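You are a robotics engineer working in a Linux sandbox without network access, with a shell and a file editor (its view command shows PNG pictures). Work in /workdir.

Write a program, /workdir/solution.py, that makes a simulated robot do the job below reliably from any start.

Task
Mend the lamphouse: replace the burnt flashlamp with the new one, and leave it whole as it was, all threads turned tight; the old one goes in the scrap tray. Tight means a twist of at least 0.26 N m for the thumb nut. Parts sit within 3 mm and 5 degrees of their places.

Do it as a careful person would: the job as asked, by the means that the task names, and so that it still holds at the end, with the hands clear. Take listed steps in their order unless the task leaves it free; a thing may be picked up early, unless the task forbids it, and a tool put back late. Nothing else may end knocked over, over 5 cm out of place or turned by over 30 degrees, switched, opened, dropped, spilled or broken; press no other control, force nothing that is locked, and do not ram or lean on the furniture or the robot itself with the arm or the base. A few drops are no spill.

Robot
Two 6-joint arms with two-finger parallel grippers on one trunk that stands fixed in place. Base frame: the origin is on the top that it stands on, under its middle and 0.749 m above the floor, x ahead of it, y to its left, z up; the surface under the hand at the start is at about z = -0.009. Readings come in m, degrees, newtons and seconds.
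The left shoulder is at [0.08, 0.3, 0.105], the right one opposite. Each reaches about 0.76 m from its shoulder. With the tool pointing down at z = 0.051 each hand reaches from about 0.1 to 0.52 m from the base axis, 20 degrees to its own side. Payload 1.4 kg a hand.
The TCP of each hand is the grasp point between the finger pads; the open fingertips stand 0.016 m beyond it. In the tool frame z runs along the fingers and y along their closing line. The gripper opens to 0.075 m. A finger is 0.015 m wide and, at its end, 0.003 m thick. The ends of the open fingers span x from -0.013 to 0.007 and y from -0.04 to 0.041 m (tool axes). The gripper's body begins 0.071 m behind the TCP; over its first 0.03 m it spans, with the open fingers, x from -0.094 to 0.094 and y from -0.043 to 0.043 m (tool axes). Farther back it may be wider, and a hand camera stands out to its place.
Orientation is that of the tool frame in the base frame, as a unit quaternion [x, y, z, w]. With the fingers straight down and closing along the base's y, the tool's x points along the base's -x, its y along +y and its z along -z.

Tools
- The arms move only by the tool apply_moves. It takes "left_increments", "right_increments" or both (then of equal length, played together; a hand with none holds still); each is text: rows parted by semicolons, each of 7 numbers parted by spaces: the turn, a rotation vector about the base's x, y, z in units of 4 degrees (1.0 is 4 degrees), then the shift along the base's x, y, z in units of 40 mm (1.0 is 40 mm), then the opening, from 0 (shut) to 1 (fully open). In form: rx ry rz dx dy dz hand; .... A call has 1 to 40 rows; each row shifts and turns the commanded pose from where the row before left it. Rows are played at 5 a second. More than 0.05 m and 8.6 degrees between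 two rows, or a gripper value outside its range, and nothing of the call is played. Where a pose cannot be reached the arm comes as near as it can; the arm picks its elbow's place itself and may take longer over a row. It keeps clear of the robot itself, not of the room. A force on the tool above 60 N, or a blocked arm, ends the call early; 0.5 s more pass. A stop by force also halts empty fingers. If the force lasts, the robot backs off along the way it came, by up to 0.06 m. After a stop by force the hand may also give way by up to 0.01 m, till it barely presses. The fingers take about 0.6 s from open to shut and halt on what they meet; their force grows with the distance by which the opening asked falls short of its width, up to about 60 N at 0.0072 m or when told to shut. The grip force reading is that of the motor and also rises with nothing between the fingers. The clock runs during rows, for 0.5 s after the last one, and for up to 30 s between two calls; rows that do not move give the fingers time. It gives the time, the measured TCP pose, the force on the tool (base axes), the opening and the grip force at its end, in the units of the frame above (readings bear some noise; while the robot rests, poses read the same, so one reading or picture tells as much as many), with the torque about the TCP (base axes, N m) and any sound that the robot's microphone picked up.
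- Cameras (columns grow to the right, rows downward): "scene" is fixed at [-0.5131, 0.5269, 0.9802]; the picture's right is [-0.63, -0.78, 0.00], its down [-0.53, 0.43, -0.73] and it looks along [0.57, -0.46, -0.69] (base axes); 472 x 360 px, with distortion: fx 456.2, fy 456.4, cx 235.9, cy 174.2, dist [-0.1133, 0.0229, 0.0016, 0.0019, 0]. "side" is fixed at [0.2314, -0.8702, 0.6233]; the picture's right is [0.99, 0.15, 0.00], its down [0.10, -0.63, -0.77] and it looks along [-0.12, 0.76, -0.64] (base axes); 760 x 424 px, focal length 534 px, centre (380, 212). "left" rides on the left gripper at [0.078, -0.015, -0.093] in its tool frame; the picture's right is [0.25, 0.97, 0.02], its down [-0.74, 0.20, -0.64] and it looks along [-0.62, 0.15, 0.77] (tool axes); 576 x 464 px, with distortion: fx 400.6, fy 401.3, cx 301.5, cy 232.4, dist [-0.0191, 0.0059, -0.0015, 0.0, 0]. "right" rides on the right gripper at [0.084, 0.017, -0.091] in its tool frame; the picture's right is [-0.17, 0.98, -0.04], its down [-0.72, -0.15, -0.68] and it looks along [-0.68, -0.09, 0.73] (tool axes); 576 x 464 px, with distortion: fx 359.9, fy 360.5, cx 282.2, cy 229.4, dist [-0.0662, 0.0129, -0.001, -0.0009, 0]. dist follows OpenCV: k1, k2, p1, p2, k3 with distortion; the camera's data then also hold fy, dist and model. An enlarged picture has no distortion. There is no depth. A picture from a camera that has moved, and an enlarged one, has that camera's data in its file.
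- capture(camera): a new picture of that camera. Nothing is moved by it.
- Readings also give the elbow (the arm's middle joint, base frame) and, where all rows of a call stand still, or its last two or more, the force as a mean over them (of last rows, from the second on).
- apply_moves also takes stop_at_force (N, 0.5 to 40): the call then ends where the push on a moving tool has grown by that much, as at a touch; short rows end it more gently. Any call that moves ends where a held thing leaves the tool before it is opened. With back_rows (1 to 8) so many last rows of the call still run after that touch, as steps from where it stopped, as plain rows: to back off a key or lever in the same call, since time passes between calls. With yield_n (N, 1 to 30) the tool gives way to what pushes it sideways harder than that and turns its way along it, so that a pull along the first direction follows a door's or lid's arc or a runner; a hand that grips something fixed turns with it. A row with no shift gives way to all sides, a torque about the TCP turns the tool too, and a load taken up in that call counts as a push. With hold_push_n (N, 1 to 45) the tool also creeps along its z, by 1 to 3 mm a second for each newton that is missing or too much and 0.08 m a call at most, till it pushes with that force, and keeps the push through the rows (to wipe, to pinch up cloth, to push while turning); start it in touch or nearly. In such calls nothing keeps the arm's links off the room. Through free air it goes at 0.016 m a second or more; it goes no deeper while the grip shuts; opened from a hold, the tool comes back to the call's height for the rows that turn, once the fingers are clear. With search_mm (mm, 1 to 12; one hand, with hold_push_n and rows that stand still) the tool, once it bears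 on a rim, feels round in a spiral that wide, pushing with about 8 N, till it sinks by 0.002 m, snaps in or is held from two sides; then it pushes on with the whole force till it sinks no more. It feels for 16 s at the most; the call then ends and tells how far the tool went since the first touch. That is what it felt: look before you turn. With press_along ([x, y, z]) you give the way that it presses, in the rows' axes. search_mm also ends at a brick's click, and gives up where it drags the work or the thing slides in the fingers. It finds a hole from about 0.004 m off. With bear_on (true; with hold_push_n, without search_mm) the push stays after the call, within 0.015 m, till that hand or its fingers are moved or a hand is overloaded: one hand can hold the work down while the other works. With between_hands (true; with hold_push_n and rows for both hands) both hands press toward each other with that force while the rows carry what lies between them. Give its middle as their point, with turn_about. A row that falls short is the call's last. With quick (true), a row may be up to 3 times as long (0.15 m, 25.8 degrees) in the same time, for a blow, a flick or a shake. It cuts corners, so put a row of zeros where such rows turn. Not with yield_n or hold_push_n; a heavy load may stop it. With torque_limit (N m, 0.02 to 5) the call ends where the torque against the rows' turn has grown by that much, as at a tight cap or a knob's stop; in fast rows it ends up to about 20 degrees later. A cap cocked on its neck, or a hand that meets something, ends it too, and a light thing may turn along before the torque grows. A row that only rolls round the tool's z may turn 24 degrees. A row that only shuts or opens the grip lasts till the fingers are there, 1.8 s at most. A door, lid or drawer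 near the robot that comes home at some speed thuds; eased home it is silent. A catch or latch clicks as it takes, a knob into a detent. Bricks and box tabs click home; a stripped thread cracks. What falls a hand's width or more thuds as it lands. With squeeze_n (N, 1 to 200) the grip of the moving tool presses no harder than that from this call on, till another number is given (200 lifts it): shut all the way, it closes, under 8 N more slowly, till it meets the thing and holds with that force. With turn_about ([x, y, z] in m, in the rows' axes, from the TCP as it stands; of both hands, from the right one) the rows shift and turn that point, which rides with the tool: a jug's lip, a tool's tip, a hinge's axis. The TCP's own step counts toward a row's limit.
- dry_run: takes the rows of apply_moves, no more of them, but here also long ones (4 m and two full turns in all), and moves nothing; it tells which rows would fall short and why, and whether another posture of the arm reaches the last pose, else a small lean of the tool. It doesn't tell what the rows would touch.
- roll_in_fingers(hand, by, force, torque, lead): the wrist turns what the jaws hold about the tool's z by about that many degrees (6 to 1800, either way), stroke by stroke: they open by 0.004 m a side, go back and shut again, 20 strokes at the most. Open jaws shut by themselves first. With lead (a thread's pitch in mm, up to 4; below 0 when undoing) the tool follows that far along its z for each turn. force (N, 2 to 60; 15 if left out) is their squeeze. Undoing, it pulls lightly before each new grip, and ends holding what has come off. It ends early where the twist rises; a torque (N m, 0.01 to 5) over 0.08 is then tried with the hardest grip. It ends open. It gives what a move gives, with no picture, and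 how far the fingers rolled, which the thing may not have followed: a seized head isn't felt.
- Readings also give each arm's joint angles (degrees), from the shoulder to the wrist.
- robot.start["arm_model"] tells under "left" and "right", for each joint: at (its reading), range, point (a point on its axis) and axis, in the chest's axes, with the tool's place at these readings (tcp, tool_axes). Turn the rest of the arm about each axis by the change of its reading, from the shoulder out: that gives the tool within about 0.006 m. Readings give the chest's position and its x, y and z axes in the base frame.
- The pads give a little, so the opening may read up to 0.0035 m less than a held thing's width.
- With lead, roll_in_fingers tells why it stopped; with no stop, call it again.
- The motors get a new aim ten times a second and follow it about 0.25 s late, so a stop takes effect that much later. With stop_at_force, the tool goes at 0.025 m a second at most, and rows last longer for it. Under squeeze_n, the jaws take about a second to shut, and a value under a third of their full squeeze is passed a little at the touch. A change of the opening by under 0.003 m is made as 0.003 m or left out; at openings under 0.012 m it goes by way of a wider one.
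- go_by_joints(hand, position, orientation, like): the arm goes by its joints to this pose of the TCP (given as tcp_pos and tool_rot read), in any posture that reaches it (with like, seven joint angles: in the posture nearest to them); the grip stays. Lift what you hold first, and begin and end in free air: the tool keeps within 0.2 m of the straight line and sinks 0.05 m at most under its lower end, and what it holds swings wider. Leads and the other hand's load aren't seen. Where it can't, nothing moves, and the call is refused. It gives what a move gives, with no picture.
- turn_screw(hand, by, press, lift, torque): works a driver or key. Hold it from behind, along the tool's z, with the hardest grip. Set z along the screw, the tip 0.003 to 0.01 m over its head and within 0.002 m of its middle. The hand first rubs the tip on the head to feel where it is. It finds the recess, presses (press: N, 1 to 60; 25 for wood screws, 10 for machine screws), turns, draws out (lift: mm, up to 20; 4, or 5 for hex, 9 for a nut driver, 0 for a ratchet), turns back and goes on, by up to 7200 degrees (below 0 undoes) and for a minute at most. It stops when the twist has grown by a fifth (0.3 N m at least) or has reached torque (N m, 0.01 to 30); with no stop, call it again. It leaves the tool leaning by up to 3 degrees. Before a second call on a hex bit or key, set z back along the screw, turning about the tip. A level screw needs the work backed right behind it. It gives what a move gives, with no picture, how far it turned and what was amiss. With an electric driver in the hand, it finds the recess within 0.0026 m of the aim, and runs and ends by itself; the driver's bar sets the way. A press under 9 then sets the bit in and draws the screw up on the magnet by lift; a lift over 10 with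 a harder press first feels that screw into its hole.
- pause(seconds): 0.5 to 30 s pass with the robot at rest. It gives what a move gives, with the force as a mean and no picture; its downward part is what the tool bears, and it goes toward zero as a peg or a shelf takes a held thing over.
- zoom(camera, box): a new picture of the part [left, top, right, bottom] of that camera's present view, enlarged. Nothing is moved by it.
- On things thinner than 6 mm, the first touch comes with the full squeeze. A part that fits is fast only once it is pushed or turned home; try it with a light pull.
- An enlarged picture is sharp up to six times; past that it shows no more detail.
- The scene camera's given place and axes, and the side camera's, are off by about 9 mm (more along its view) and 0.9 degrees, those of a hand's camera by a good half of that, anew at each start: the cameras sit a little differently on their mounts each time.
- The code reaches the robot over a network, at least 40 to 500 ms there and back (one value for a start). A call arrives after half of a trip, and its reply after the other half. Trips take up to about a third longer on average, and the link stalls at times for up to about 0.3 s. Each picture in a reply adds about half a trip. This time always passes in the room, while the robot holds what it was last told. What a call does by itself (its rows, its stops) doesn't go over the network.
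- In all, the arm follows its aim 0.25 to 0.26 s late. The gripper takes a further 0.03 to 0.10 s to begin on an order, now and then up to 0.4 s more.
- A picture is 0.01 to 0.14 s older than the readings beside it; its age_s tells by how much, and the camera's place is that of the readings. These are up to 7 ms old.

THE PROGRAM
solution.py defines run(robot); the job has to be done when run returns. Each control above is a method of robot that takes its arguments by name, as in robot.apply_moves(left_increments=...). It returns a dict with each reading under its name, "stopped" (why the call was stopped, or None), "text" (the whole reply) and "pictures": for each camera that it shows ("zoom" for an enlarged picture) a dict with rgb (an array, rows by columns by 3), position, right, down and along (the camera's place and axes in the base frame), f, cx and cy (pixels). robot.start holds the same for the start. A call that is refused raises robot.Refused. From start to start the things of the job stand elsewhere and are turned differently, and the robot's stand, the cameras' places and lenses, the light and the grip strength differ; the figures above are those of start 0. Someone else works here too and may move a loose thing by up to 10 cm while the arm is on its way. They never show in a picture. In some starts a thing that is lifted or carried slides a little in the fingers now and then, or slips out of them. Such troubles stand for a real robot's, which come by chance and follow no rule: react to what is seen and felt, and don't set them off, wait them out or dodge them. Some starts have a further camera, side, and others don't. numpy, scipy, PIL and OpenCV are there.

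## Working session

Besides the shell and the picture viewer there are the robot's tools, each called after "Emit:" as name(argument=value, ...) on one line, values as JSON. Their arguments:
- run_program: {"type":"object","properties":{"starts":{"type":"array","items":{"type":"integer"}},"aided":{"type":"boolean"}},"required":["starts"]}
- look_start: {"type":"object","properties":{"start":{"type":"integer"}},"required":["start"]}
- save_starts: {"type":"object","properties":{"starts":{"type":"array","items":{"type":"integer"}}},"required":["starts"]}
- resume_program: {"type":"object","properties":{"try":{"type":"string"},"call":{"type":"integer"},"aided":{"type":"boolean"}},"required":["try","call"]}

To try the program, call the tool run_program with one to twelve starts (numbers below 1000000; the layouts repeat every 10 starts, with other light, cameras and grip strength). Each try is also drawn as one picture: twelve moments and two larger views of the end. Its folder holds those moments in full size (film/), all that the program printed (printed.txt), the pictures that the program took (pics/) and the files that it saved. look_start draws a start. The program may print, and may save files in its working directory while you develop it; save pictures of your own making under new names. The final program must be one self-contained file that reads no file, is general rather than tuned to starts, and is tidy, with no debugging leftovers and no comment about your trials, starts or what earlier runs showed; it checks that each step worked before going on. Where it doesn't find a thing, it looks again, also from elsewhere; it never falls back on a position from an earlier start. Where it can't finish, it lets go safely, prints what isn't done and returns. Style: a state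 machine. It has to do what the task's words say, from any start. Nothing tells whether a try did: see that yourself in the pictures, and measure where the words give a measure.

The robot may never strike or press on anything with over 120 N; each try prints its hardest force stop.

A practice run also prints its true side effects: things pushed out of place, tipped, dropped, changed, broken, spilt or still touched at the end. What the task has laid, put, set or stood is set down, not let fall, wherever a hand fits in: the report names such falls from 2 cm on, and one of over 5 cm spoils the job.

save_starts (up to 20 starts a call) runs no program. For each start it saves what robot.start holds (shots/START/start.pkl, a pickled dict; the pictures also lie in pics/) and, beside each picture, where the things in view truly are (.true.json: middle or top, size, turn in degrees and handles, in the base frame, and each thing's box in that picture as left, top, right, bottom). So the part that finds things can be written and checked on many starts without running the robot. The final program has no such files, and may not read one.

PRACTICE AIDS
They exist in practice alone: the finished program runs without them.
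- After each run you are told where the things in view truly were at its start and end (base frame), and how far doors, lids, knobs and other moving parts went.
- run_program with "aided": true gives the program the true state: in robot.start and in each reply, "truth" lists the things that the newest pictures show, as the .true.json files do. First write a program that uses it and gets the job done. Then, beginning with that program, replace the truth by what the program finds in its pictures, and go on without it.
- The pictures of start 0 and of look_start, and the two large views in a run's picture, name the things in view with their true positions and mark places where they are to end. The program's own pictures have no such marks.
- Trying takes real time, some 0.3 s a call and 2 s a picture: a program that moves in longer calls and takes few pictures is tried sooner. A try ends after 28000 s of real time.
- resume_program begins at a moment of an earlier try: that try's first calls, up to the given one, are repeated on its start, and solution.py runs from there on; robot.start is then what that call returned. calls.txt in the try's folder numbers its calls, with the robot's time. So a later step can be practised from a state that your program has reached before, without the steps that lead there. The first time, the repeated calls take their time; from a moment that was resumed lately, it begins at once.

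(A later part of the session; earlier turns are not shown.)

```bash
cd /workdir && cat src/70_eyes.py src/50_arm.py
```

```text
# ----------------------------------------------------------------------------- finding and watching things

OVERVIEW = np.array([42, -15, 76, 85, 90, 0]) * DEG
SPARSE = np.s_[35:-25:8, 35:-35:8]
ANYWHERE = spread((60, 60, 0.2), (0.1, 0.1, 10))


class Eyes:
    """Finds things, and keeps what is believed of them true to the pictures."""

    def __init__(self, room):
        self.room, self.belief = room, room.belief
        self.bare = np.zeros(CHART.shape[:2], bool)
        self.vantages = {arm: [] for arm in room.arms}
        self.acquainted = []

    def match(self, picture, camera, things, within=0.05):
        return self.belief.match(picture, camera, things, self.room.screens(things), within)

    def fit(self, picture, camera, thing, least=0.55):
        """Fits a thing's pile, allowing for more and more movement. Gives the accepted match, or None."""
        lowest, before, best = thing.lowest(), (self.belief.x, self.belief.P), None
        for slip in (0.1, 3, 10):
            if lowest.parent is self.belief:
                lowest.doubt((slip, slip, 0), (0, 0, 0.6 * slip))
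            else:
                lowest.doubt((2 * slip, 0.1, slip), (0.3, 2 * slip, 0.2))
            match = self.match(picture, camera, self.room.pile(thing))
            self.belief.x, self.belief.P = before
            if match.good(least) and (best is None or match.merit() > best.merit() + 3):
                best = match
            if match.good(0.75) and match.surprise < 4:
                break
        if best:
            best.accept()
        return best

    def look(self, arm, thing=None, around=None):
        """Looks from where the hand is at its load and at a thing. Tells whether that was seen."""
        picture, match = arm.camera.shoot(around), None
        for each in [each for each in (arm.held, thing) if each]:
            match = self.fit(picture, arm.camera, each)
        return bool(match) and match.share(thing or arm.held) > 0.45

    def glance(self, arm):
        """Looks at all that stands in view, and notes where the table is bare."""
        view = View(self.room, arm.camera)
        for thing in (self.room.body, self.room.cradle, self.room.tray, self.room.leaflet):
            if thing.parent:
                match = self.match(view.picture, arm.camera, self.room.pile(thing))
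                if match.good(0.65) and match.merit() > 4:
                    match.accept()
        self.bare |= view.bare()

    def measure_fingers(self, arm):
        """Learns from the fingers' outlines how the camera sits on the hand."""
        for gap in (0, OPEN):
            arm.grip(gap)
            match = self.match(arm.camera.shoot(), arm.camera, [arm])
            if match.good(0.5):
                match.accept()

    def overview(self):
        """Raises both hands above everything, and takes pictures from there and from the room."""
        for arm in self.room.arms:
            if self.room.leaflet.parent:
                self.room.go(arm, OVERVIEW)
            else:
                risen = np.concatenate([arm.q[:1], OVERVIEW[1:]])
                arm.follow(np.vstack([self.room.stretch(arm, arm.q, risen), self.room.stretch(arm, risen, OVERVIEW)]))
        return [View(self.room, owner.camera) for owner in (*self.room.arms, self.room)]

    def take_vantage(self, arm, points, weights=1.0):
        """Takes a hand to a new place from where its camera sees these points well."""
        self.room.make_way(arm)
        postures = self.room.postures[arm]
        postures = postures[arm.read_pose(postures)[:, 2, 3] > 0.135]
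        camera = arm.camera.pose(q=postures)
        local = apply(inv(camera), points)
        pixels = arm.camera.lens.project(local)
        seen = arm.camera.lens.shows(pixels, 25) & (local[..., 2] > 0.05)
        seen[seen] = ~self.room.blind_spots(arm)[tuple(pixels[seen].astype(int).T[::-1])]
        worth = seen * weights * (0.3 + ramp(norm(local), 0.6, 0.2))
        worth /= worth.sum(1).max() + 1e-9
        cost = 0.5 * norm((postures - arm.q) * JOINT_EFFORT)
        for earlier in self.vantages[arm][-3:]:
            cost += 0.6 * ramp(norm(offset(earlier, camera) * (1, 1, 1, 0.1, 0.1, 0.1)), 0.16, 0)
        some = np.argsort(cost - worth.sum(1))[:200]
        some = some[self.room.clearance(arm, postures[some]) > (0.02 if self.vantages[arm] else 0.03)][:30]
        if not len(some):
            raise Trouble(f"the {arm.name} has no place to look from")
        for k in some:
            screens = [(thing.solid, inv(camera[k]) @ thing.placed()) for thing in self.room.known([arm.held])]
            worth[k] *= first_hit(screens, unit(local[k]))[0] > norm(local[k]) - 0.04
        best = some[np.argmin(cost[some] - worth[some].sum(1))]
        self.room.go(arm, postures[best])
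        self.vantages[arm].append(camera[best])

    def inspect(self, arm, thing):
        """Looks at a thing from near by, and from a second place if need be."""
        for _ in range(2):
            self.take_vantage(arm, thing.rim(0.04))
            if self.look(arm, thing):
                self.glance(arm)
                return True
        return False

    def acquaint(self, arm):
        """Learns an arm's errors by looking at the lamphouse from several sides."""
        if arm not in self.acquainted:
            for _ in range(3):
                if not self.inspect(arm, self.room.body):
                    self.find(self.room.body)
            self.acquainted.append(arm)

    def spot(self, views, thing, wrong=()):
        """Puts a thing where the pictures show it best. Tells whether they do."""
        before, pile, best = (self.belief.x, self.belief.P), self.room.pile(thing), None
        for score, guess, view in [(*guess, view) for view in views for guess in view.guesses(thing)]:
            thing.put(self.belief, guess, ANYWHERE)
            if all(norm((guess - T)[:2, 3]) > 0.03 for T in wrong) and not self.room.overlaps(thing):
                match = self.match(view.picture, view.camera, pile, within=0.018)
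                if match.good(0.35) and (best is None or score + match.share() > best[0]):
                    best = score + match.share(), guess, match
            self.belief.x, self.belief.P = before
        thing.parent = self.belief if best else None
        if best:
            thing.base = best[1]
            best[2].accept()
        return bool(best)

    def nearest_arm(self, point):
        return min(self.room.arms, key=lambda arm: norm(point - arm.base) + (0.2 if arm.held else 0))

    def find(self, thing):
        """Seeks a thing on the table, most of all around where it was, till a close look confirms it."""
        last = thing.pose()[:3, 3] if thing.parent else None
        places = apply(self.belief.pose(), CHART[SPARSE].reshape(-1, 3))
        if last is None:
            unseen = (1.1 - self.bare[SPARSE].ravel()) * np.exp(-((places[:, 0] - 0.2) / 0.12) ** 2)
            unseen *= np.min([other.distance(places) for other in self.room.known()], 0) > 0.02
        else:
            unseen = 0.02 + np.exp(-(norm((places - last)[:, :2]) / 0.12) ** 2)
        wrong = []
        for attempt in range(8):
            thing.parent = None
            if attempt == 2:
                views = self.overview()
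            else:
                arm = self.nearest_arm(places[np.argmax((cdist(places, places) < 0.15) @ unseen)])
                self.take_vantage(arm, places, unseen)
                views = [View(self.room, arm.camera), View(self.room, self.room.camera, places[unseen > unseen.mean()])]
                unseen *= 1 - 0.8 * views[0].chart(0.01)[1][SPARSE].ravel()
            if self.spot(views, thing, wrong):
                if self.inspect(self.nearest_arm(thing.pose()[:3, 3]), thing):
                    return
                wrong.append(thing.base)
        thing.parent = None
        raise Trouble(f"the {thing.name} is nowhere to be seen")

    def survey(self):
        """Finds the leaflet, the lamphouse, the tray and the cradle."""
        room = self.room
        if not room.body.parent:
            for arm in room.arms:
                self.measure_fingers(arm)
            views = self.overview()
            for thing in (room.leaflet, room.body, room.tray, room.cradle):
                thing.parent = None
                if self.spot(views, thing):
                    for view in views:
                        match = self.match(view.picture, view.camera, room.pile(thing))
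                        if match.good(0.6) and match.merit() > 4:
                            match.accept()
            for view in views:
                self.bare |= view.bare()
        for thing in (room.body, room.tray, room.cradle):
            if not (thing.parent and self.inspect(self.nearest_arm(thing.pose()[:3, 3]), thing)):
                self.find(thing)


# ----------------------------------------------------------------------------- the arms

OPEN = 0.075
FINGERTIP = 0.0202


class Arm:
    """One arm. A read pose is what its motors tell; pose() is where the fingers are believed to be.

    The joints are soft and have friction, so they come to rest short of their aim."""

    TO_FINGERS = pose((0, 0.0005, -0.0034))
    SLACK = np.array([0.18, 0, 0, 0.05, 0.08, 0.05]) * DEG
    PLAY = np.array([0.12, 0.06, 0.06, 0.12, 0.12, 0.12]) * DEG
    STIFFNESS = np.array([80, 80, 80, 10, 10, 10])
    WOBBLE = spread(0.25, 0.06)

    def __init__(self, robot, belief, side):
        self.robot, self.belief, self.side, self.name = robot, belief, side, side + " hand"
        model = robot.start["arm_model"][side]
        self.joints = [k for k, axis in enumerate(model["axis"]) if np.any(axis)]
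        chest = np.array(robot.start["chest position"]).round(3)
        self.axes = unit(np.array(model["axis"])[self.joints])
        self.points = np.array(model["point"])[self.joints] + chest
        self.origin = np.array(model["at"])[self.joints] * DEG
        self.limits = np.array(model["range"])[self.joints] * DEG
        self.tool = pose(model["tcp"] + chest, Rotation.from_matrix(np.array(model["tool_axes"]).T).as_matrix())
        self.base = self.points[0] * (1, 1, 0)
        self.zero_slot = belief.add(np.array([1.5, 1, 1, 2, 2, 2]) * DEG)
        self.gain_slot = belief.add([0.005, 0.015, 0.015, 0.015, 0.008, 0.003])
        self.slack_slot = belief.add(np.array([0.06, 0.03, 0.03, 0.07, 0.07, 0.07]) * DEG)
        self.base_slot = belief.add(spread((1, 1, 3), 0.15))
        self.tool_slot = belief.add(spread(1, 0.15))
        self.play_slot = belief.add(self.PLAY)
        self.wobble_slot = belief.add(self.WOBBLE)
        self.q, self.heading, self.sag, self.held = self.origin, np.zeros(6), np.zeros(6), None
        self.take(robot.start)
        self.asked = self.gap
        self.reaim()
        self.camera = Camera(robot, belief, side, self)

    # Where things are for given joint angles

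    def links(self, q):
        """How each link has moved from its place in the arm's model."""
        R = rot((q - self.origin)[..., None] * self.axes)
        moved = pose(self.points - (R @ self.points[..., None])[..., 0], R)
        for k in range(1, 6):
            moved[..., k, :, :] = moved[..., k - 1, :, :] @ moved[..., k, :, :]
        return moved

    def true_links(self, x=None, q=None):
        q, value = self.q if q is None else q, self.belief.value
        true = (q + value(self.zero_slot, x) + value(self.gain_slot, x) * (q - self.origin) + value(self.play_slot, x)
                - (self.SLACK + value(self.slack_slot, x)) * self.heading)
        foot = pose(self.base) @ nudge(value(self.base_slot, x)) @ pose(-self.base)
        return foot[..., None, :, :] @ self.links(true)

    def read_pose(self, q):
        return self.links(q)[..., -1, :, :] @ self.tool

    def fingers(self, x=None):
        value = self.belief.value
        return self.tool @ self.TO_FINGERS @ nudge(value(self.tool_slot, x) + value(self.wobble_slot, x))

    def pose(self, x=None, q=None):
        return self.true_links(x, q)[..., -1, :, :] @ self.fingers(x)

    placed = pose

    def levers(self, links):
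        """For each joint, how the tool shifts and turns with it."""
        axes = (links[..., :3, :3] @ self.axes[..., None])[..., 0]
        points = (links[..., :3, :3] @ self.points[..., None])[..., 0] + links[..., :3, 3]
        return np.concatenate([np.cross(axes, (links[..., -1:, :, :] @ self.tool)[..., :3, 3] - points), axes], -1)

    def solve(self, target, q=None, read=False):
        """The joint readings that bring the fingers to poses; far beyond the limits where there are none."""
        if q is None:
            way, sense = bearing(target[..., :3, 3] - self.base), self.axes[0, 2]
            roll = wrap(bearing(target[..., 0]) - way - np.pi)
            q = np.stack(np.broadcast_arrays(sense * way, 0.2, 1.7, 1.2, np.pi / 2, -sense * roll), -1)
        tool = self.tool if read else self.fingers()
        for _ in range(14):
            links = self.links(q) if read else self.true_links(q=q)
            T = links[..., -1, :, :] @ tool
            miss = np.concatenate([(target - T)[..., :3, 3], rotvec(target @ inv(T))], -1)
            there = np.abs(miss).max(-1, keepdims=True) < 2e-5
            if there.all():
                break
            J = self.levers(links)
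            step = np.linalg.solve(J @ J.swapaxes(-1, -2) + 1e-6 * np.eye(6), J @ miss[..., None])[..., 0]
            q = q + step / np.maximum(1, np.abs(step).max(-1, keepdims=True) / 0.5)
        return np.where(there, q, TURN)

    def leeway(self, q):
        """The angle that is left to the nearest joint limit."""
        return np.minimum(q - self.limits[:, 0], self.limits[:, 1] - q).min(-1)

    def within_limits(self, q, margin):
        return np.clip(q, self.limits[:, 0] + margin, self.limits[:, 1] - margin)

    def limb(self, q, link, count):
        """Points along the upper arm (link 1) or the forearm (link 2)."""
        return apply(self.true_links(q=q)[..., link, :, :], np.linspace(*self.points[link:link + 2], count))

    def forearm(self, q):
        """The centres of balls that cover the forearm and the wrist's motor."""
        motor = apply(self.true_links(q=q)[..., 3, :, :], self.points[4:5])
        return np.concatenate([self.limb(q, 2, 6), motor], -2)

    def balls(self, gap=None):
        return hand_balls(max(self.gap, self.asked) if gap is None else gap, self.camera.mount[1, 3])

    def hold(self):
        """The pose of the held thing in the tool's frame."""
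        return inv(self.pose()) @ self.held.pose()

    def lead_for(self, force, torque=(0, 0, 0), q=None):
        """How far the aim has to lead for the tool to press in this way."""
        return self.levers(self.links(self.q if q is None else q)) @ np.concatenate([force, torque]) / self.STIFFNESS

    def push(self):
        """The force with which the joints press the tool down, friction included."""
        return -np.linalg.solve(self.levers(self.links(self.q)), self.STIFFNESS * (self.aim - self.q - self.sag))[2]

    # Readings

    def note(self, read):
        self.passes(self.solve(read, self.q, read=True))

    def passes(self, q):
        self.heading = np.clip(self.heading + (q - self.q) / (0.2 * DEG), -1, 1)
        self.q = q

    def take(self, reply, lead_in=None):
        """Takes in the readings of a reply; lead_in is the way that the joints last went."""
        def reading(name):
            return reply[f"{self.side}_{name}"]

        q = self.solve(pose(reading("tcp_pos"), Rotation.from_quat(reading("tool_rot")).as_matrix()),
                       np.array(reading("joint angles"))[self.joints] * DEG, read=True)
        keep = 0.95 * np.exp(-np.abs(q - self.q).max() / (25 * DEG))
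        self.belief.loosen(self.play_slot, self.PLAY * np.sqrt(1 - keep ** 2), keep)
        self.belief.loosen(self.wobble_slot, self.WOBBLE * np.sqrt(1 - keep ** 2), keep)
        self.belief.loosen(self.zero_slot, np.full(6, 0.005 * DEG))
        if lead_in is not None:
            self.passes(q - lead_in)
        self.passes(q)
        self.gap, self.twist = reading("finger_gap"), reading("ft_torque")[2]
        self.solid = finger_shape(self.gap)

    # Moves

    def rows(self, aims, gaps):
        """The text for rows of joint angles and openings, from the present aim on."""
        T = self.read_pose(np.vstack([self.aim, aims]))
        rows = np.column_stack([rotvec(T[1:] @ inv(T[:-1])) / (4 * DEG), np.diff(T[:, :3, 3], axis=0) / 0.04,
                                np.clip(np.broadcast_to(gaps, len(aims)) / OPEN, 0, 1)])
        return {f"{self.side}_increments": "; ".join(" ".join(f"{v:.5f}" for v in row) for row in rows)}

    def play(self, aims, gaps=None, **options):
        """Plays rows of joint angles and openings. Tells why the robot stopped, or None."""
        aims = self.within_limits(np.array(aims), 0.6 * DEG)
        gaps = np.broadcast_to(self.asked if gaps is None else gaps, len(aims))
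        for first in range(0, len(aims), 40):
            some = slice(first, first + 40)
            reply = self.robot.apply_moves(**self.rows(aims[some], gaps[some]), **options)
            last_way = aims[some][-1] - aims[some][-4:][0]
            self.take(reply, last_way * (np.abs(last_way) > DEG))
            self.aim, self.asked = aims[some][-1], gaps[some][-1]
            if reply["stopped"] or any("out of reach" in key for key in reply):
                self.aim, self.adrift = self.q, True
                return reply["stopped"] or "out of reach"
        return None

    def refuses(self, path):
        """Whether the robot would fall short anywhere along a path of joint angles."""
        reply = self.robot.dry_run(**self.rows(path[::-1][::len(path) // 40 + 1][::-1], self.asked))
        return any("fall short" in key for key in reply)

    def reaim(self):
        """In free air: makes the aim known again after a stopped call."""
        angles = np.zeros(7)
        angles[self.joints] = self.q / DEG
        self.aim, self.adrift, here = self.q, False, self.read_pose(self.q)
        try:
            self.take(self.robot.go_by_joints(hand=self.side, position=here[:3, 3].tolist(), like=angles.tolist(),
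                                              orientation=Rotation.from_matrix(here[:3, :3]).as_quat().tolist()))
        except self.robot.Refused:
            self.adrift = True

    def trace(self, poses):
        """Joint angles along poses of the fingers."""
        path = self.solve(poses)
        if self.leeway(path).min() < -DEG:
            raise Trouble(f"the {self.name} can't reach")
        return path

    def upward(self, start, height):
        """Joint angles on the way up from a pose; the tool leans where the wrist can't keep it straight."""
        path = self.solve(between(start, raised(start, height), 0.008))
        path = path[self.leeway(path) > -25 * DEG]
        if not len(path):
            raise Trouble(f"the {self.name} can't reach")
        return self.within_limits(path, 2 * DEG)

    def follow(self, path, **options):
        """Goes along joint angles through free air."""
        fading = np.clip(1 - np.arange(1, len(path) + 1) / 3, 0, 1)[:, None]
        aims = path + self.sag + fading * (self.aim - self.q - self.sag)
        stopped = self.play(np.vstack([aims, path[-1] + self.sag]), **options)
        if stopped:
            raise Trouble(f"the {self.name} was stopped: {stopped}")

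    def move(self, target, pace=0.015, **options):
        """Goes straight to a pose, by pace metres a row."""
        self.follow(self.trace(between(self.pose(), target, pace)), **options)

    def steer(self, target, pace=0.005, free=True):
        """Goes straight to a pose and keeps the aim ahead by what the joints lag.

        In free air, a joint that has to turn back is relieved of its lead at once."""
        path = self.trace(between(self.pose(), target, pace, 4 * DEG))
        lead, miss = self.aim - self.q, path[-1] - self.q
        if free:
            lead = np.where((miss * (lead - self.sag) < 0) & (np.abs(miss) > 0.04 * DEG), self.sag, lead)
        stopped = self.play(np.vstack([path, path[-1]]) + np.clip(lead, -3.5 * DEG, 3.5 * DEG))
        if stopped:
            raise Trouble(f"the {self.name} was stopped: {stopped}")

    def settle(self, target, within=0.5 * MM, tries=6):
        """In free air: creeps on against the joints' friction till the fingers are over or at the target."""
        for _ in range(tries):
            miss = offset(self.pose(), target) * (1, 1, 0.5, 0.03, 0.04, 0.08)
            if max(norm(miss[:3]), norm(miss[3:])) < within:
                return
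            self.steer(target)

    def grip(self, gap, **options):
        self.play([self.aim] * 2, gap, **options)
```

```bash
cd /workdir && cat src/60_room.py src/40_belief.py
```

```text
# ----------------------------------------------------------------------------- the room and ways through it

JOINT_EFFORT = np.array([0.3, 0.3, 0.3, 0.15, 0.15, 0.08])


class Room:
    """The arms and all things, with the means to move among them."""

    def __init__(self, robot):
        self.belief = belief = Belief()
        self.arms = [Arm(robot, belief, side) for side in ("left", "right")]
        self.camera = Camera(robot, belief, "scene")
        size = belief.add([0.06])
        self.stand = Thing(belief, "stand", stand_shape(), belief.add([0]))
        self.leaflet = Thing(belief, "leaflet", leaflet_shape(), belief.add([0.01, 0.03, 0.02]))
        self.tray = Thing(belief, "scrap tray", tray_shape(), belief.add([0.03] * 3), (RED, 180, 102, 18))
        self.cradle = Thing(belief, "lamp cradle", cradle_shape(), size, (BLUE, 140, 50, 7))
        self.body = Thing(belief, "lamphouse", body_shape(), size, (ORANGE, 200, 46, 70))
        self.old_lamp, self.new_lamp = [
            Part(belief, which + " flashlamp", lamp_shape(), size, (PLAIN, 120, 12, 6),
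                 seat=LAMP_Z * EZ, entry=0.007, width=0.010, tips=-0.009, squeeze=12) for which in ("burnt", "new")]
        self.hood = Part(belief, "reflector hood", hood_shape(), size, (GOLD, 146, 40, 18),
                         seat=HOOD_Z * EZ, entry=0.018, width=0.0337, tips=0.005, squeeze=35)
        self.plate = Part(belief, "clamp plate", plate_shape(), size, (ORANGE, 200, 46, 8),
                          seat=PLATE_Z * EZ, entry=STUD_TOP - PLATE_Z, width=0.0438, tips=0.0008, squeeze=45)
        self.nuts = [
            Part(belief, which + " thumb nut", nut_shape(), size, (DARK, 26, 26, 12), seat=(x, 0, NUT_Z + THREAD),
                 entry=STUD_TOP - NUT_Z - THREAD, width=0.0274, tips=0.003, squeeze=200, round_about=True)
            for which, x in (("first", -STUD_X), ("second", STUD_X))]
        self.things = [self.stand, self.leaflet, self.tray, self.cradle, self.body, self.old_lamp, self.new_lamp,
                       self.hood, self.plate, *self.nuts]
        self.stand.put(belief, pose(0.007 * EZ), spread(0, 0))
        self.postures = {arm: self.sample_postures(arm) for arm in self.arms}

    def known(self, skip=()):
        return [thing for thing in self.things if thing.lowest().parent and thing not in skip]

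    def other(self, arm):
        return self.arms[arm is self.arms[0]]

    def screens(self, skip=()):
        return self.known(skip) + [arm for arm in self.arms if arm not in skip]

    def pile(self, thing):
        """The thing with all that it lies on or under."""
        return [other for other in self.things if other.lowest() is thing.lowest()]

    def overlaps(self, thing):
        """Whether a thing is supposed to be where another one is."""
        core = apply(thing.placed(), thing.solid.frame() * (0.8, 0.6, 0)) + 0.004 * EZ
        return any(other.distance(core).min() < 0 for other in self.known(self.pile(thing)))

    def among_things(self):
        """The part of the chart that lies between the robot and the things on its table, or beside the leaflet."""
        points = [thing.rim() for thing in self.known([self.stand]) if thing.parent is self.belief]
        if self.leaflet.parent:
            points.append(apply(self.leaflet.pose(), self.leaflet.solid.frame() * (1.9, 0.8, 0)))
        sides = ConvexHull(np.vstack(points + [arm.base for arm in self.arms] + [-0.03 * EX])[:, :2]).equations
        return (CHART[..., :2] @ sides[:, :2].T + sides[:, 2]).max(-1) < 0

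    @staticmethod
    def blind_spots(arm):
        """The pixels of a hand's camera that the fingers and their load cover."""
        lens, back = arm.camera.lens, inv(arm.camera.pose())
        pixels = np.stack(np.meshgrid(*[np.arange(3.5, size, 8) for size in lens.size]), -1)
        depth, _ = first_hit([(own.solid, back @ own.placed()) for own in (arm, arm.held) if own], lens.rays(pixels))
        covered = ndimage.binary_dilation(np.isfinite(depth).reshape(pixels.shape[:2]))
        return cv2.resize(covered.astype(np.uint8), lens.size.tolist()) > 0

    def sample_postures(self, arm, count=3000):
        """Joint angles with the hand all over the table, pointing down or leaning outward."""
        way, reach, height, roll = self.belief.random.uniform((-115 * DEG, 0.13, 0.05, -112 * DEG),
                                                              (115 * DEG, 0.48, 0.21, 112 * DEG), (count, 4)).T
        places = arm.base + np.column_stack([reach * np.cos(way), reach * np.sin(way), height])
        q = arm.solve(downward(places, way + np.pi + roll), read=True)
        return arm.within_limits(q[arm.leeway(q) > -12 * DEG], 3 * DEG)

    def clearance(self, arm, q, gap=None, load=None, skip=(), table=True):
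        """For rows of joint angles, how far the hand, the forearm and a load keep from everything.

        load is points in the tool's frame; left out, it is the thing that the hand holds."""
        if load is None:
            load = apply(inv(arm.pose()), arm.held.rim()) if arm.held else np.zeros((0, 3))
        balls = np.vstack([arm.balls(gap), np.pad(load, ((0, 0), (0, 1)))])
        centres, radii = apply(arm.pose(q=q), balls[:, :3]), balls[:, 3]
        shoulder, elbow = np.split(arm.limb(q, 1, 2), 2, -2)
        bone = elbow - shoulder
        along = np.clip(((centres - shoulder) * bone).sum(-1) / (bone * bone).sum(-1), 0, 1)
        least = (norm(centres - shoulder - along[..., None] * bone) - radii - 0.036).min(-1)
        centres, radii = np.concatenate([centres, arm.forearm(q)], -2), np.pad(radii, (0, 7), constant_values=0.045)
        other = self.other(arm)
        theirs = np.vstack([apply(other.pose(), other.balls()[:, :3]), other.limb(other.q, 1, 6),
                            other.forearm(other.q)])
        points = centres.reshape(-1, 3)
        apart = points[:, 2] - self.belief.pose()[2, 3] if table else np.ones(len(points))
        near = ((points > theirs.min(0) - 0.15) & (points < theirs.max(0) + 0.15)).all(1) & (other not in skip)
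        sizes = np.pad(other.balls()[:, 3], (0, 13), constant_values=0.045) + 0.01
        apart[near] = np.minimum(apart[near], (cdist(points[near], theirs) - sizes).min(1))
        for thing in self.known(skip):
            if thing is not arm.held:
                apart = np.minimum(apart, thing.distance(points) - 0.004 * (thing in (self.leaflet, self.stand)))
        return np.minimum(least, (apart.reshape(centres.shape[:-1]) - radii).min(-1))

    @staticmethod
    def stretch(arm, a, b):
        """Rows of joint angles from a to b, without a."""
        T = arm.read_pose(np.linspace(a, b, 6))
        step = offset(T[:-1], T[1:])
        count = int(5 * max(norm(step[:, :3]).max() / 0.022, norm(step[:, 3:]).max() / (7 * DEG))) + 1
        return np.linspace(a, b, count + 1)[1:]

    def route(self, arm, goal, margin):
        """Rows of joint angles to a goal, by a short way that keeps well clear and carries a load low."""
        ends = np.array([arm.q, goal])
        at_ends = self.clearance(arm, ends)
        if at_ends[1] < -0.003:
            raise Trouble(f"there is no room for the {arm.name}")
        margin = min(margin, at_ends.min() - 0.002)
        postures = self.belief.random.permutation(self.postures[arm])[:900]
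        lifted = np.vstack([arm.solve(raised(arm.pose(q=ends), height), ends) for height in (0.02, 0.045, 0.08)])
        nodes = np.vstack([arm.within_limits(lifted[arm.leeway(lifted) > -15 * DEG], 2 * DEG), postures])
        nodes = np.vstack([ends, nodes[self.clearance(arm, nodes) > margin + 0.004]])
        length = cdist(nodes * JOINT_EFFORT, nodes * JOINT_EFFORT)
        height = arm.read_pose(nodes)[:, 2, 3]
        cost = length * (1 + (3 * (height + height[:, None]) if arm.held else 0)) + 0.03
        checked = np.eye(len(nodes), dtype=bool)
        for attempt in range(400):
            if attempt == 40:
                cost[(length > 0.22) & ~checked] = np.inf
            before = dijkstra(cost, indices=1, return_predecessors=True)[1]
            way = [0]
            while way[-1] > 1 or len(way) == 1:
                way.append(before[way[-1]])
            if way[-1] < 0:
                break
            legs = {(a, b): self.stretch(arm, nodes[a], nodes[b]) for a, b in zip(way, way[1:])}
            if all(checked[leg] for leg in legs):
                return np.vstack(list(legs.values()))
            for (a, b), rows in legs.items():
                if not checked[a, b]:
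                    clear = self.clearance(arm, np.linspace(nodes[a], nodes[b], 2 * len(rows) + 1))
                    toll = np.inf if clear.min() < margin else 4 * ramp(clear, 0.03, 0).mean() * length[a, b]
                    cost[a, b] = cost[b, a] = cost[a, b] + toll
                    checked[a, b] = checked[b, a] = True
        raise Trouble(f"there is no free way for the {arm.name}")

    def go(self, arm, goal):
        """Takes an arm through free air to these joint angles."""
        if arm.adrift:
            arm.reaim()
        for margin in (0.01, 0.016, 0.024):
            path = self.route(arm, goal, margin)
            if not arm.refuses(path):
                arm.follow(path)
                arm.sag += 0.15 * (np.clip(arm.aim - arm.q, -2 * DEG, 2 * DEG) - arm.sag)
                return
        raise Trouble(f"the {arm.name} would meet the robot itself")

    def rest(self, arm):
        """Folds an arm away on its own side."""
        way, reach = combinations(np.arange(0, 100, 10) * DEG, [0.19, 0.23, 0.28])
        turned = way * np.sign(arm.base[1])
        places = arm.base + np.column_stack([reach * np.cos(turned), reach * np.sin(turned), 0.165 + 0 * way])
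        q = arm.within_limits(arm.solve(downward(places, turned + np.pi), read=True), 3 * DEG)
        goal = q[np.argmax(np.minimum(self.clearance(arm, q), 0.035) - 0.01 * np.abs(way - 60 * DEG) - 0.05 * reach)]
        if np.abs(goal - arm.q).max() > 12 * DEG:
            self.go(arm, goal)

    def make_way(self, arm):
        self.rest(self.other(arm))


# ----------------------------------------------------------------------------- what the robot believes

class Belief:
    """One Kalman filter over the errors of arms and cameras, the parts' scale and the things' poses."""

    def __init__(self):
        self.x, self.P = np.zeros(0), np.zeros((0, 0))
        self.random = np.random.default_rng(0)
        self.table_slot = self.add([0.008])

    def add(self, sigma):
        slot = slice(len(self.x), len(self.x) + len(sigma))
        self.x, self.P = np.pad(self.x, (0, len(sigma))), np.pad(self.P, (0, len(sigma)))
        self.loosen(slot, sigma)
        return slot

    def loosen(self, slot, sigma, keep=1.0):
        """Keeps that share of what is known of a slot, and adds doubt."""
        self.x, self.P = self.x.copy(), self.P.copy()
        self.x[slot] *= keep
        self.P[slot] *= keep
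        self.P[:, slot] *= keep
        self.P[slot, slot] += np.diag(np.square(sigma))

    def value(self, slot, x=None):
        return (self.x if x is None else x)[..., slot]

    def pose(self, x=None):
        """The frame of the table's top."""
        return pose(EZ * (self.value(self.table_slot, x) - 0.007))

    def match(self, picture, camera, things, screens, within):
        """Fits the things' edges to those within that distance. Nothing is believed until the Match is accepted."""
        def seen(x, which):
            back = inv(camera.pose(x))
            return np.array([back @ thing.placed(x) for thing in which])

        def outlines(x):
            placed = list(zip([thing.solid for thing in things + screens], seen(x, things + screens)))
            return [Outline(picture, solid, T, placed) for solid, T in placed[:len(things)]]

        root = np.linalg.cholesky(self.P + 1e-14 * np.eye(len(self.x)))
        z, reach = np.zeros(len(self.x)), None
        while True:
            x = self.x + root @ z
            lines = outlines(x)
            shown = [k for k, line in enumerate(lines) if line.count]
            if sum(line.count for line in lines) < 12:
                return Match(self, things, lines)
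            changes = np.moveaxis(seen(x + 1e-3 * root.T, things) - seen(x, things)[:, None], 1, -1)[:, :3] / 1e-3
            slopes = np.vstack([lines[k].slopes(changes[k]) for k in shown])
            blur = np.mean([lines[k].blur for k in shown])
            widest = np.clip(within * picture.focal[0] / np.median(norm(lines[shown[0]].points)), 8, 80)
            reach = reach / 2.2 if reach else np.clip(2.5 * np.percentile(norm(slopes), 85), 6 * blur, widest)
            for k in shown:
                lines[k].search(max(reach, 3 * blur))
            place, strength, weight = [np.concatenate([getattr(lines[k], name) for k in shown])
                                       for name in ("place", "strength", "weight")]
            ways = np.linalg.eigh(slopes.T @ slopes)[1][:, -6 * len(shown):]
            slopes = slopes @ ways
            starts = self.random.normal(size=(int(2 * reach) if reach > 4 * blur else 0, ways.shape[1]))
            starts *= np.minimum(1.2, 0.4 * reach / np.sqrt(np.square(starts @ slopes.T).mean(1)))[:, None]
            step, trust = align(slopes, place, strength, weight, -z @ ways,
                                np.vstack([np.zeros(ways.shape[1]), starts]),
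                                np.geomspace(max(reach / 4, blur), max(reach / 25, blur), 14))
            z = z + ways @ step
            if reach < 3 * blur:
                break
        x = self.x + root @ z
        known = ways @ ((slopes.T * (0.5 * trust / blur ** 2)) @ slopes) @ ways.T
        return Match(self, things, outlines(x), x, root @ np.linalg.solve(np.eye(len(z)) + known, root.T), norm(z))


class Match:
    """A fit to one picture: the belief it leads to, and which of the expected edges were found."""

    def __init__(self, belief, things, lines, x=None, P=None, surprise=0.0):
        self.belief, self.lines, self.x, self.P, self.surprise = belief, lines, x, P, surprise
        self.tally = {thing: np.zeros((2, 2)) for thing in things}
        for thing, line in zip(things, lines):
            if line.count and x is not None:
                groups = np.stack([line.lengthwise, ~line.lengthwise], 1)
                self.tally[thing] = np.array([line.weight * line.support(), line.weight]) @ groups

    def count(self, *things):
        """The edges found and expected, each lengthwise and crosswise."""
        return sum(self.tally[thing] for thing in things or self.tally)

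    def share(self, *things):
        found, expected = self.count(*things)
        return ((found + 3 * found.sum() / (expected.sum() + 0.5)) / (expected + 3)).min()

    def merit(self):
        found, expected = self.count().sum(1)
        return 2 * found - expected

    def good(self, least):
        return self.share() >= least and self.surprise < 7

    def accept(self):
        self.belief.x, self.belief.P = self.x, (self.P + self.P.T) / 2


class Thing:
    """A solid whose pose is known against a parent: the table, another thing or a hand.

    Without a parent it has yet to be found. size is the slot of its scale. Its mark is the patch
    of colour by which it is sought: stuff, length, width and height over the table in mm."""

    def __init__(self, belief, name, solid, size, mark=None):
        self.belief, self.name, self.solid, self.size, self.mark = belief, name, solid, size, mark
        self.parent, self.base = None, np.eye(4)
        self.slot = belief.add(spread(1, 1))

    def put(self, parent, base, sigma):
        """Against another thing, base is given at scale 1."""
        self.parent, self.base = parent, base
        self.belief.loosen(self.slot, sigma, keep=0)

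    def doubt(self, shift, turn):
        self.belief.loosen(self.slot, spread(shift, turn))

    def scales(self, x=None):
        return np.ones(3) + self.belief.value(self.size, x)

    def scale(self):
        return self.scales().mean()

    def spot(self, base, x=None):
        """The pose in the room of a place on this thing."""
        return self.pose(x) @ pose(self.scales(x) * base[..., :3, 3], base[..., :3, :3])

    def pose(self, x=None):
        origin = self.parent.spot(self.base, x) if isinstance(self.parent, Thing) else self.parent.pose(x) @ self.base
        return origin @ nudge(self.belief.value(self.slot, x))

    def placed(self, x=None):
        """The map from the solid's own measures into the room."""
        return self.pose(x) @ pose(R=self.scales(x)[..., None] * np.eye(3))

    def rim(self, step=0.015):
        return apply(self.placed(), self.solid.frame(step))

    def distance(self, points):
        return self.solid.distance(apply(np.linalg.inv(self.placed()), points)) * self.scale()

    def lowest(self):
        """The thing at the bottom of the pile that this one is in."""
        return self.parent.lowest() if isinstance(self.parent, Thing) else self


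class Part(Thing):
    """A thing that the hands take, by its width and with the fingertips at the height tips.

    It belongs at seat on the lamphouse, and is guided for the last way down, which is entry."""

    def __init__(self, *described, seat, entry, width, tips, squeeze, round_about=False):
        super().__init__(*described)
        self.seat, self.entry, self.width, self.tips, self.squeeze = pose(seat), entry, width, tips, squeeze
        self.turns = spin(EZ, np.linspace(0, TURN, 18 if round_about else 2, endpoint=False))
        self.taken_from = None

    def opening(self):
        return self.width * self.scale() + 0.015


class Camera:
    """A camera on an arm or in the room, whose given place is a little off."""

    def __init__(self, robot, belief, name, arm=None):
        self.robot, self.belief, self.name, self.arm = robot, belief, name, arm
        self.lens = Picture(robot.capture(camera=name)["pictures"][name])
        self.mount = inv(arm.read_pose(arm.q)) @ self.lens.given if arm else self.lens.given
        self.slot = belief.add(spread((4, 4, 6), 0.3) if arm else spread((7, 7, 12), 0.9))

    def pose(self, x=None, q=None):
        bracket = self.arm.pose(x, q) @ inv(Arm.TO_FINGERS) if self.arm else np.eye(4)
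        return bracket @ self.mount @ nudge(self.belief.value(self.slot, x))

    def shoot(self, points=None):
        """A new picture, enlarged around these points of the room if there are any."""
        if points is None:
            data = self.robot.capture(camera=self.name)["pictures"][self.name]
        else:
            size = self.lens.size
            pixels = np.clip(self.lens.project(apply(inv(self.pose()), points)), 0, size)
            half = size / 2 * np.clip(((np.ptp(pixels, axis=0) + 30) / size).max(), 1 / 6, 0.9)
            middle = np.clip((pixels.min(0) + pixels.max(0)) / 2, half, size - half)
            box = [int(v) for v in (*(middle - half), *(middle + half))]
            data = self.robot.zoom(camera=self.name, box=box)["pictures"]["zoom"]
        picture = Picture(data, self.lens.gain)
        if self.arm:
            self.arm.note(picture.given @ inv(self.mount))
        return picture
```

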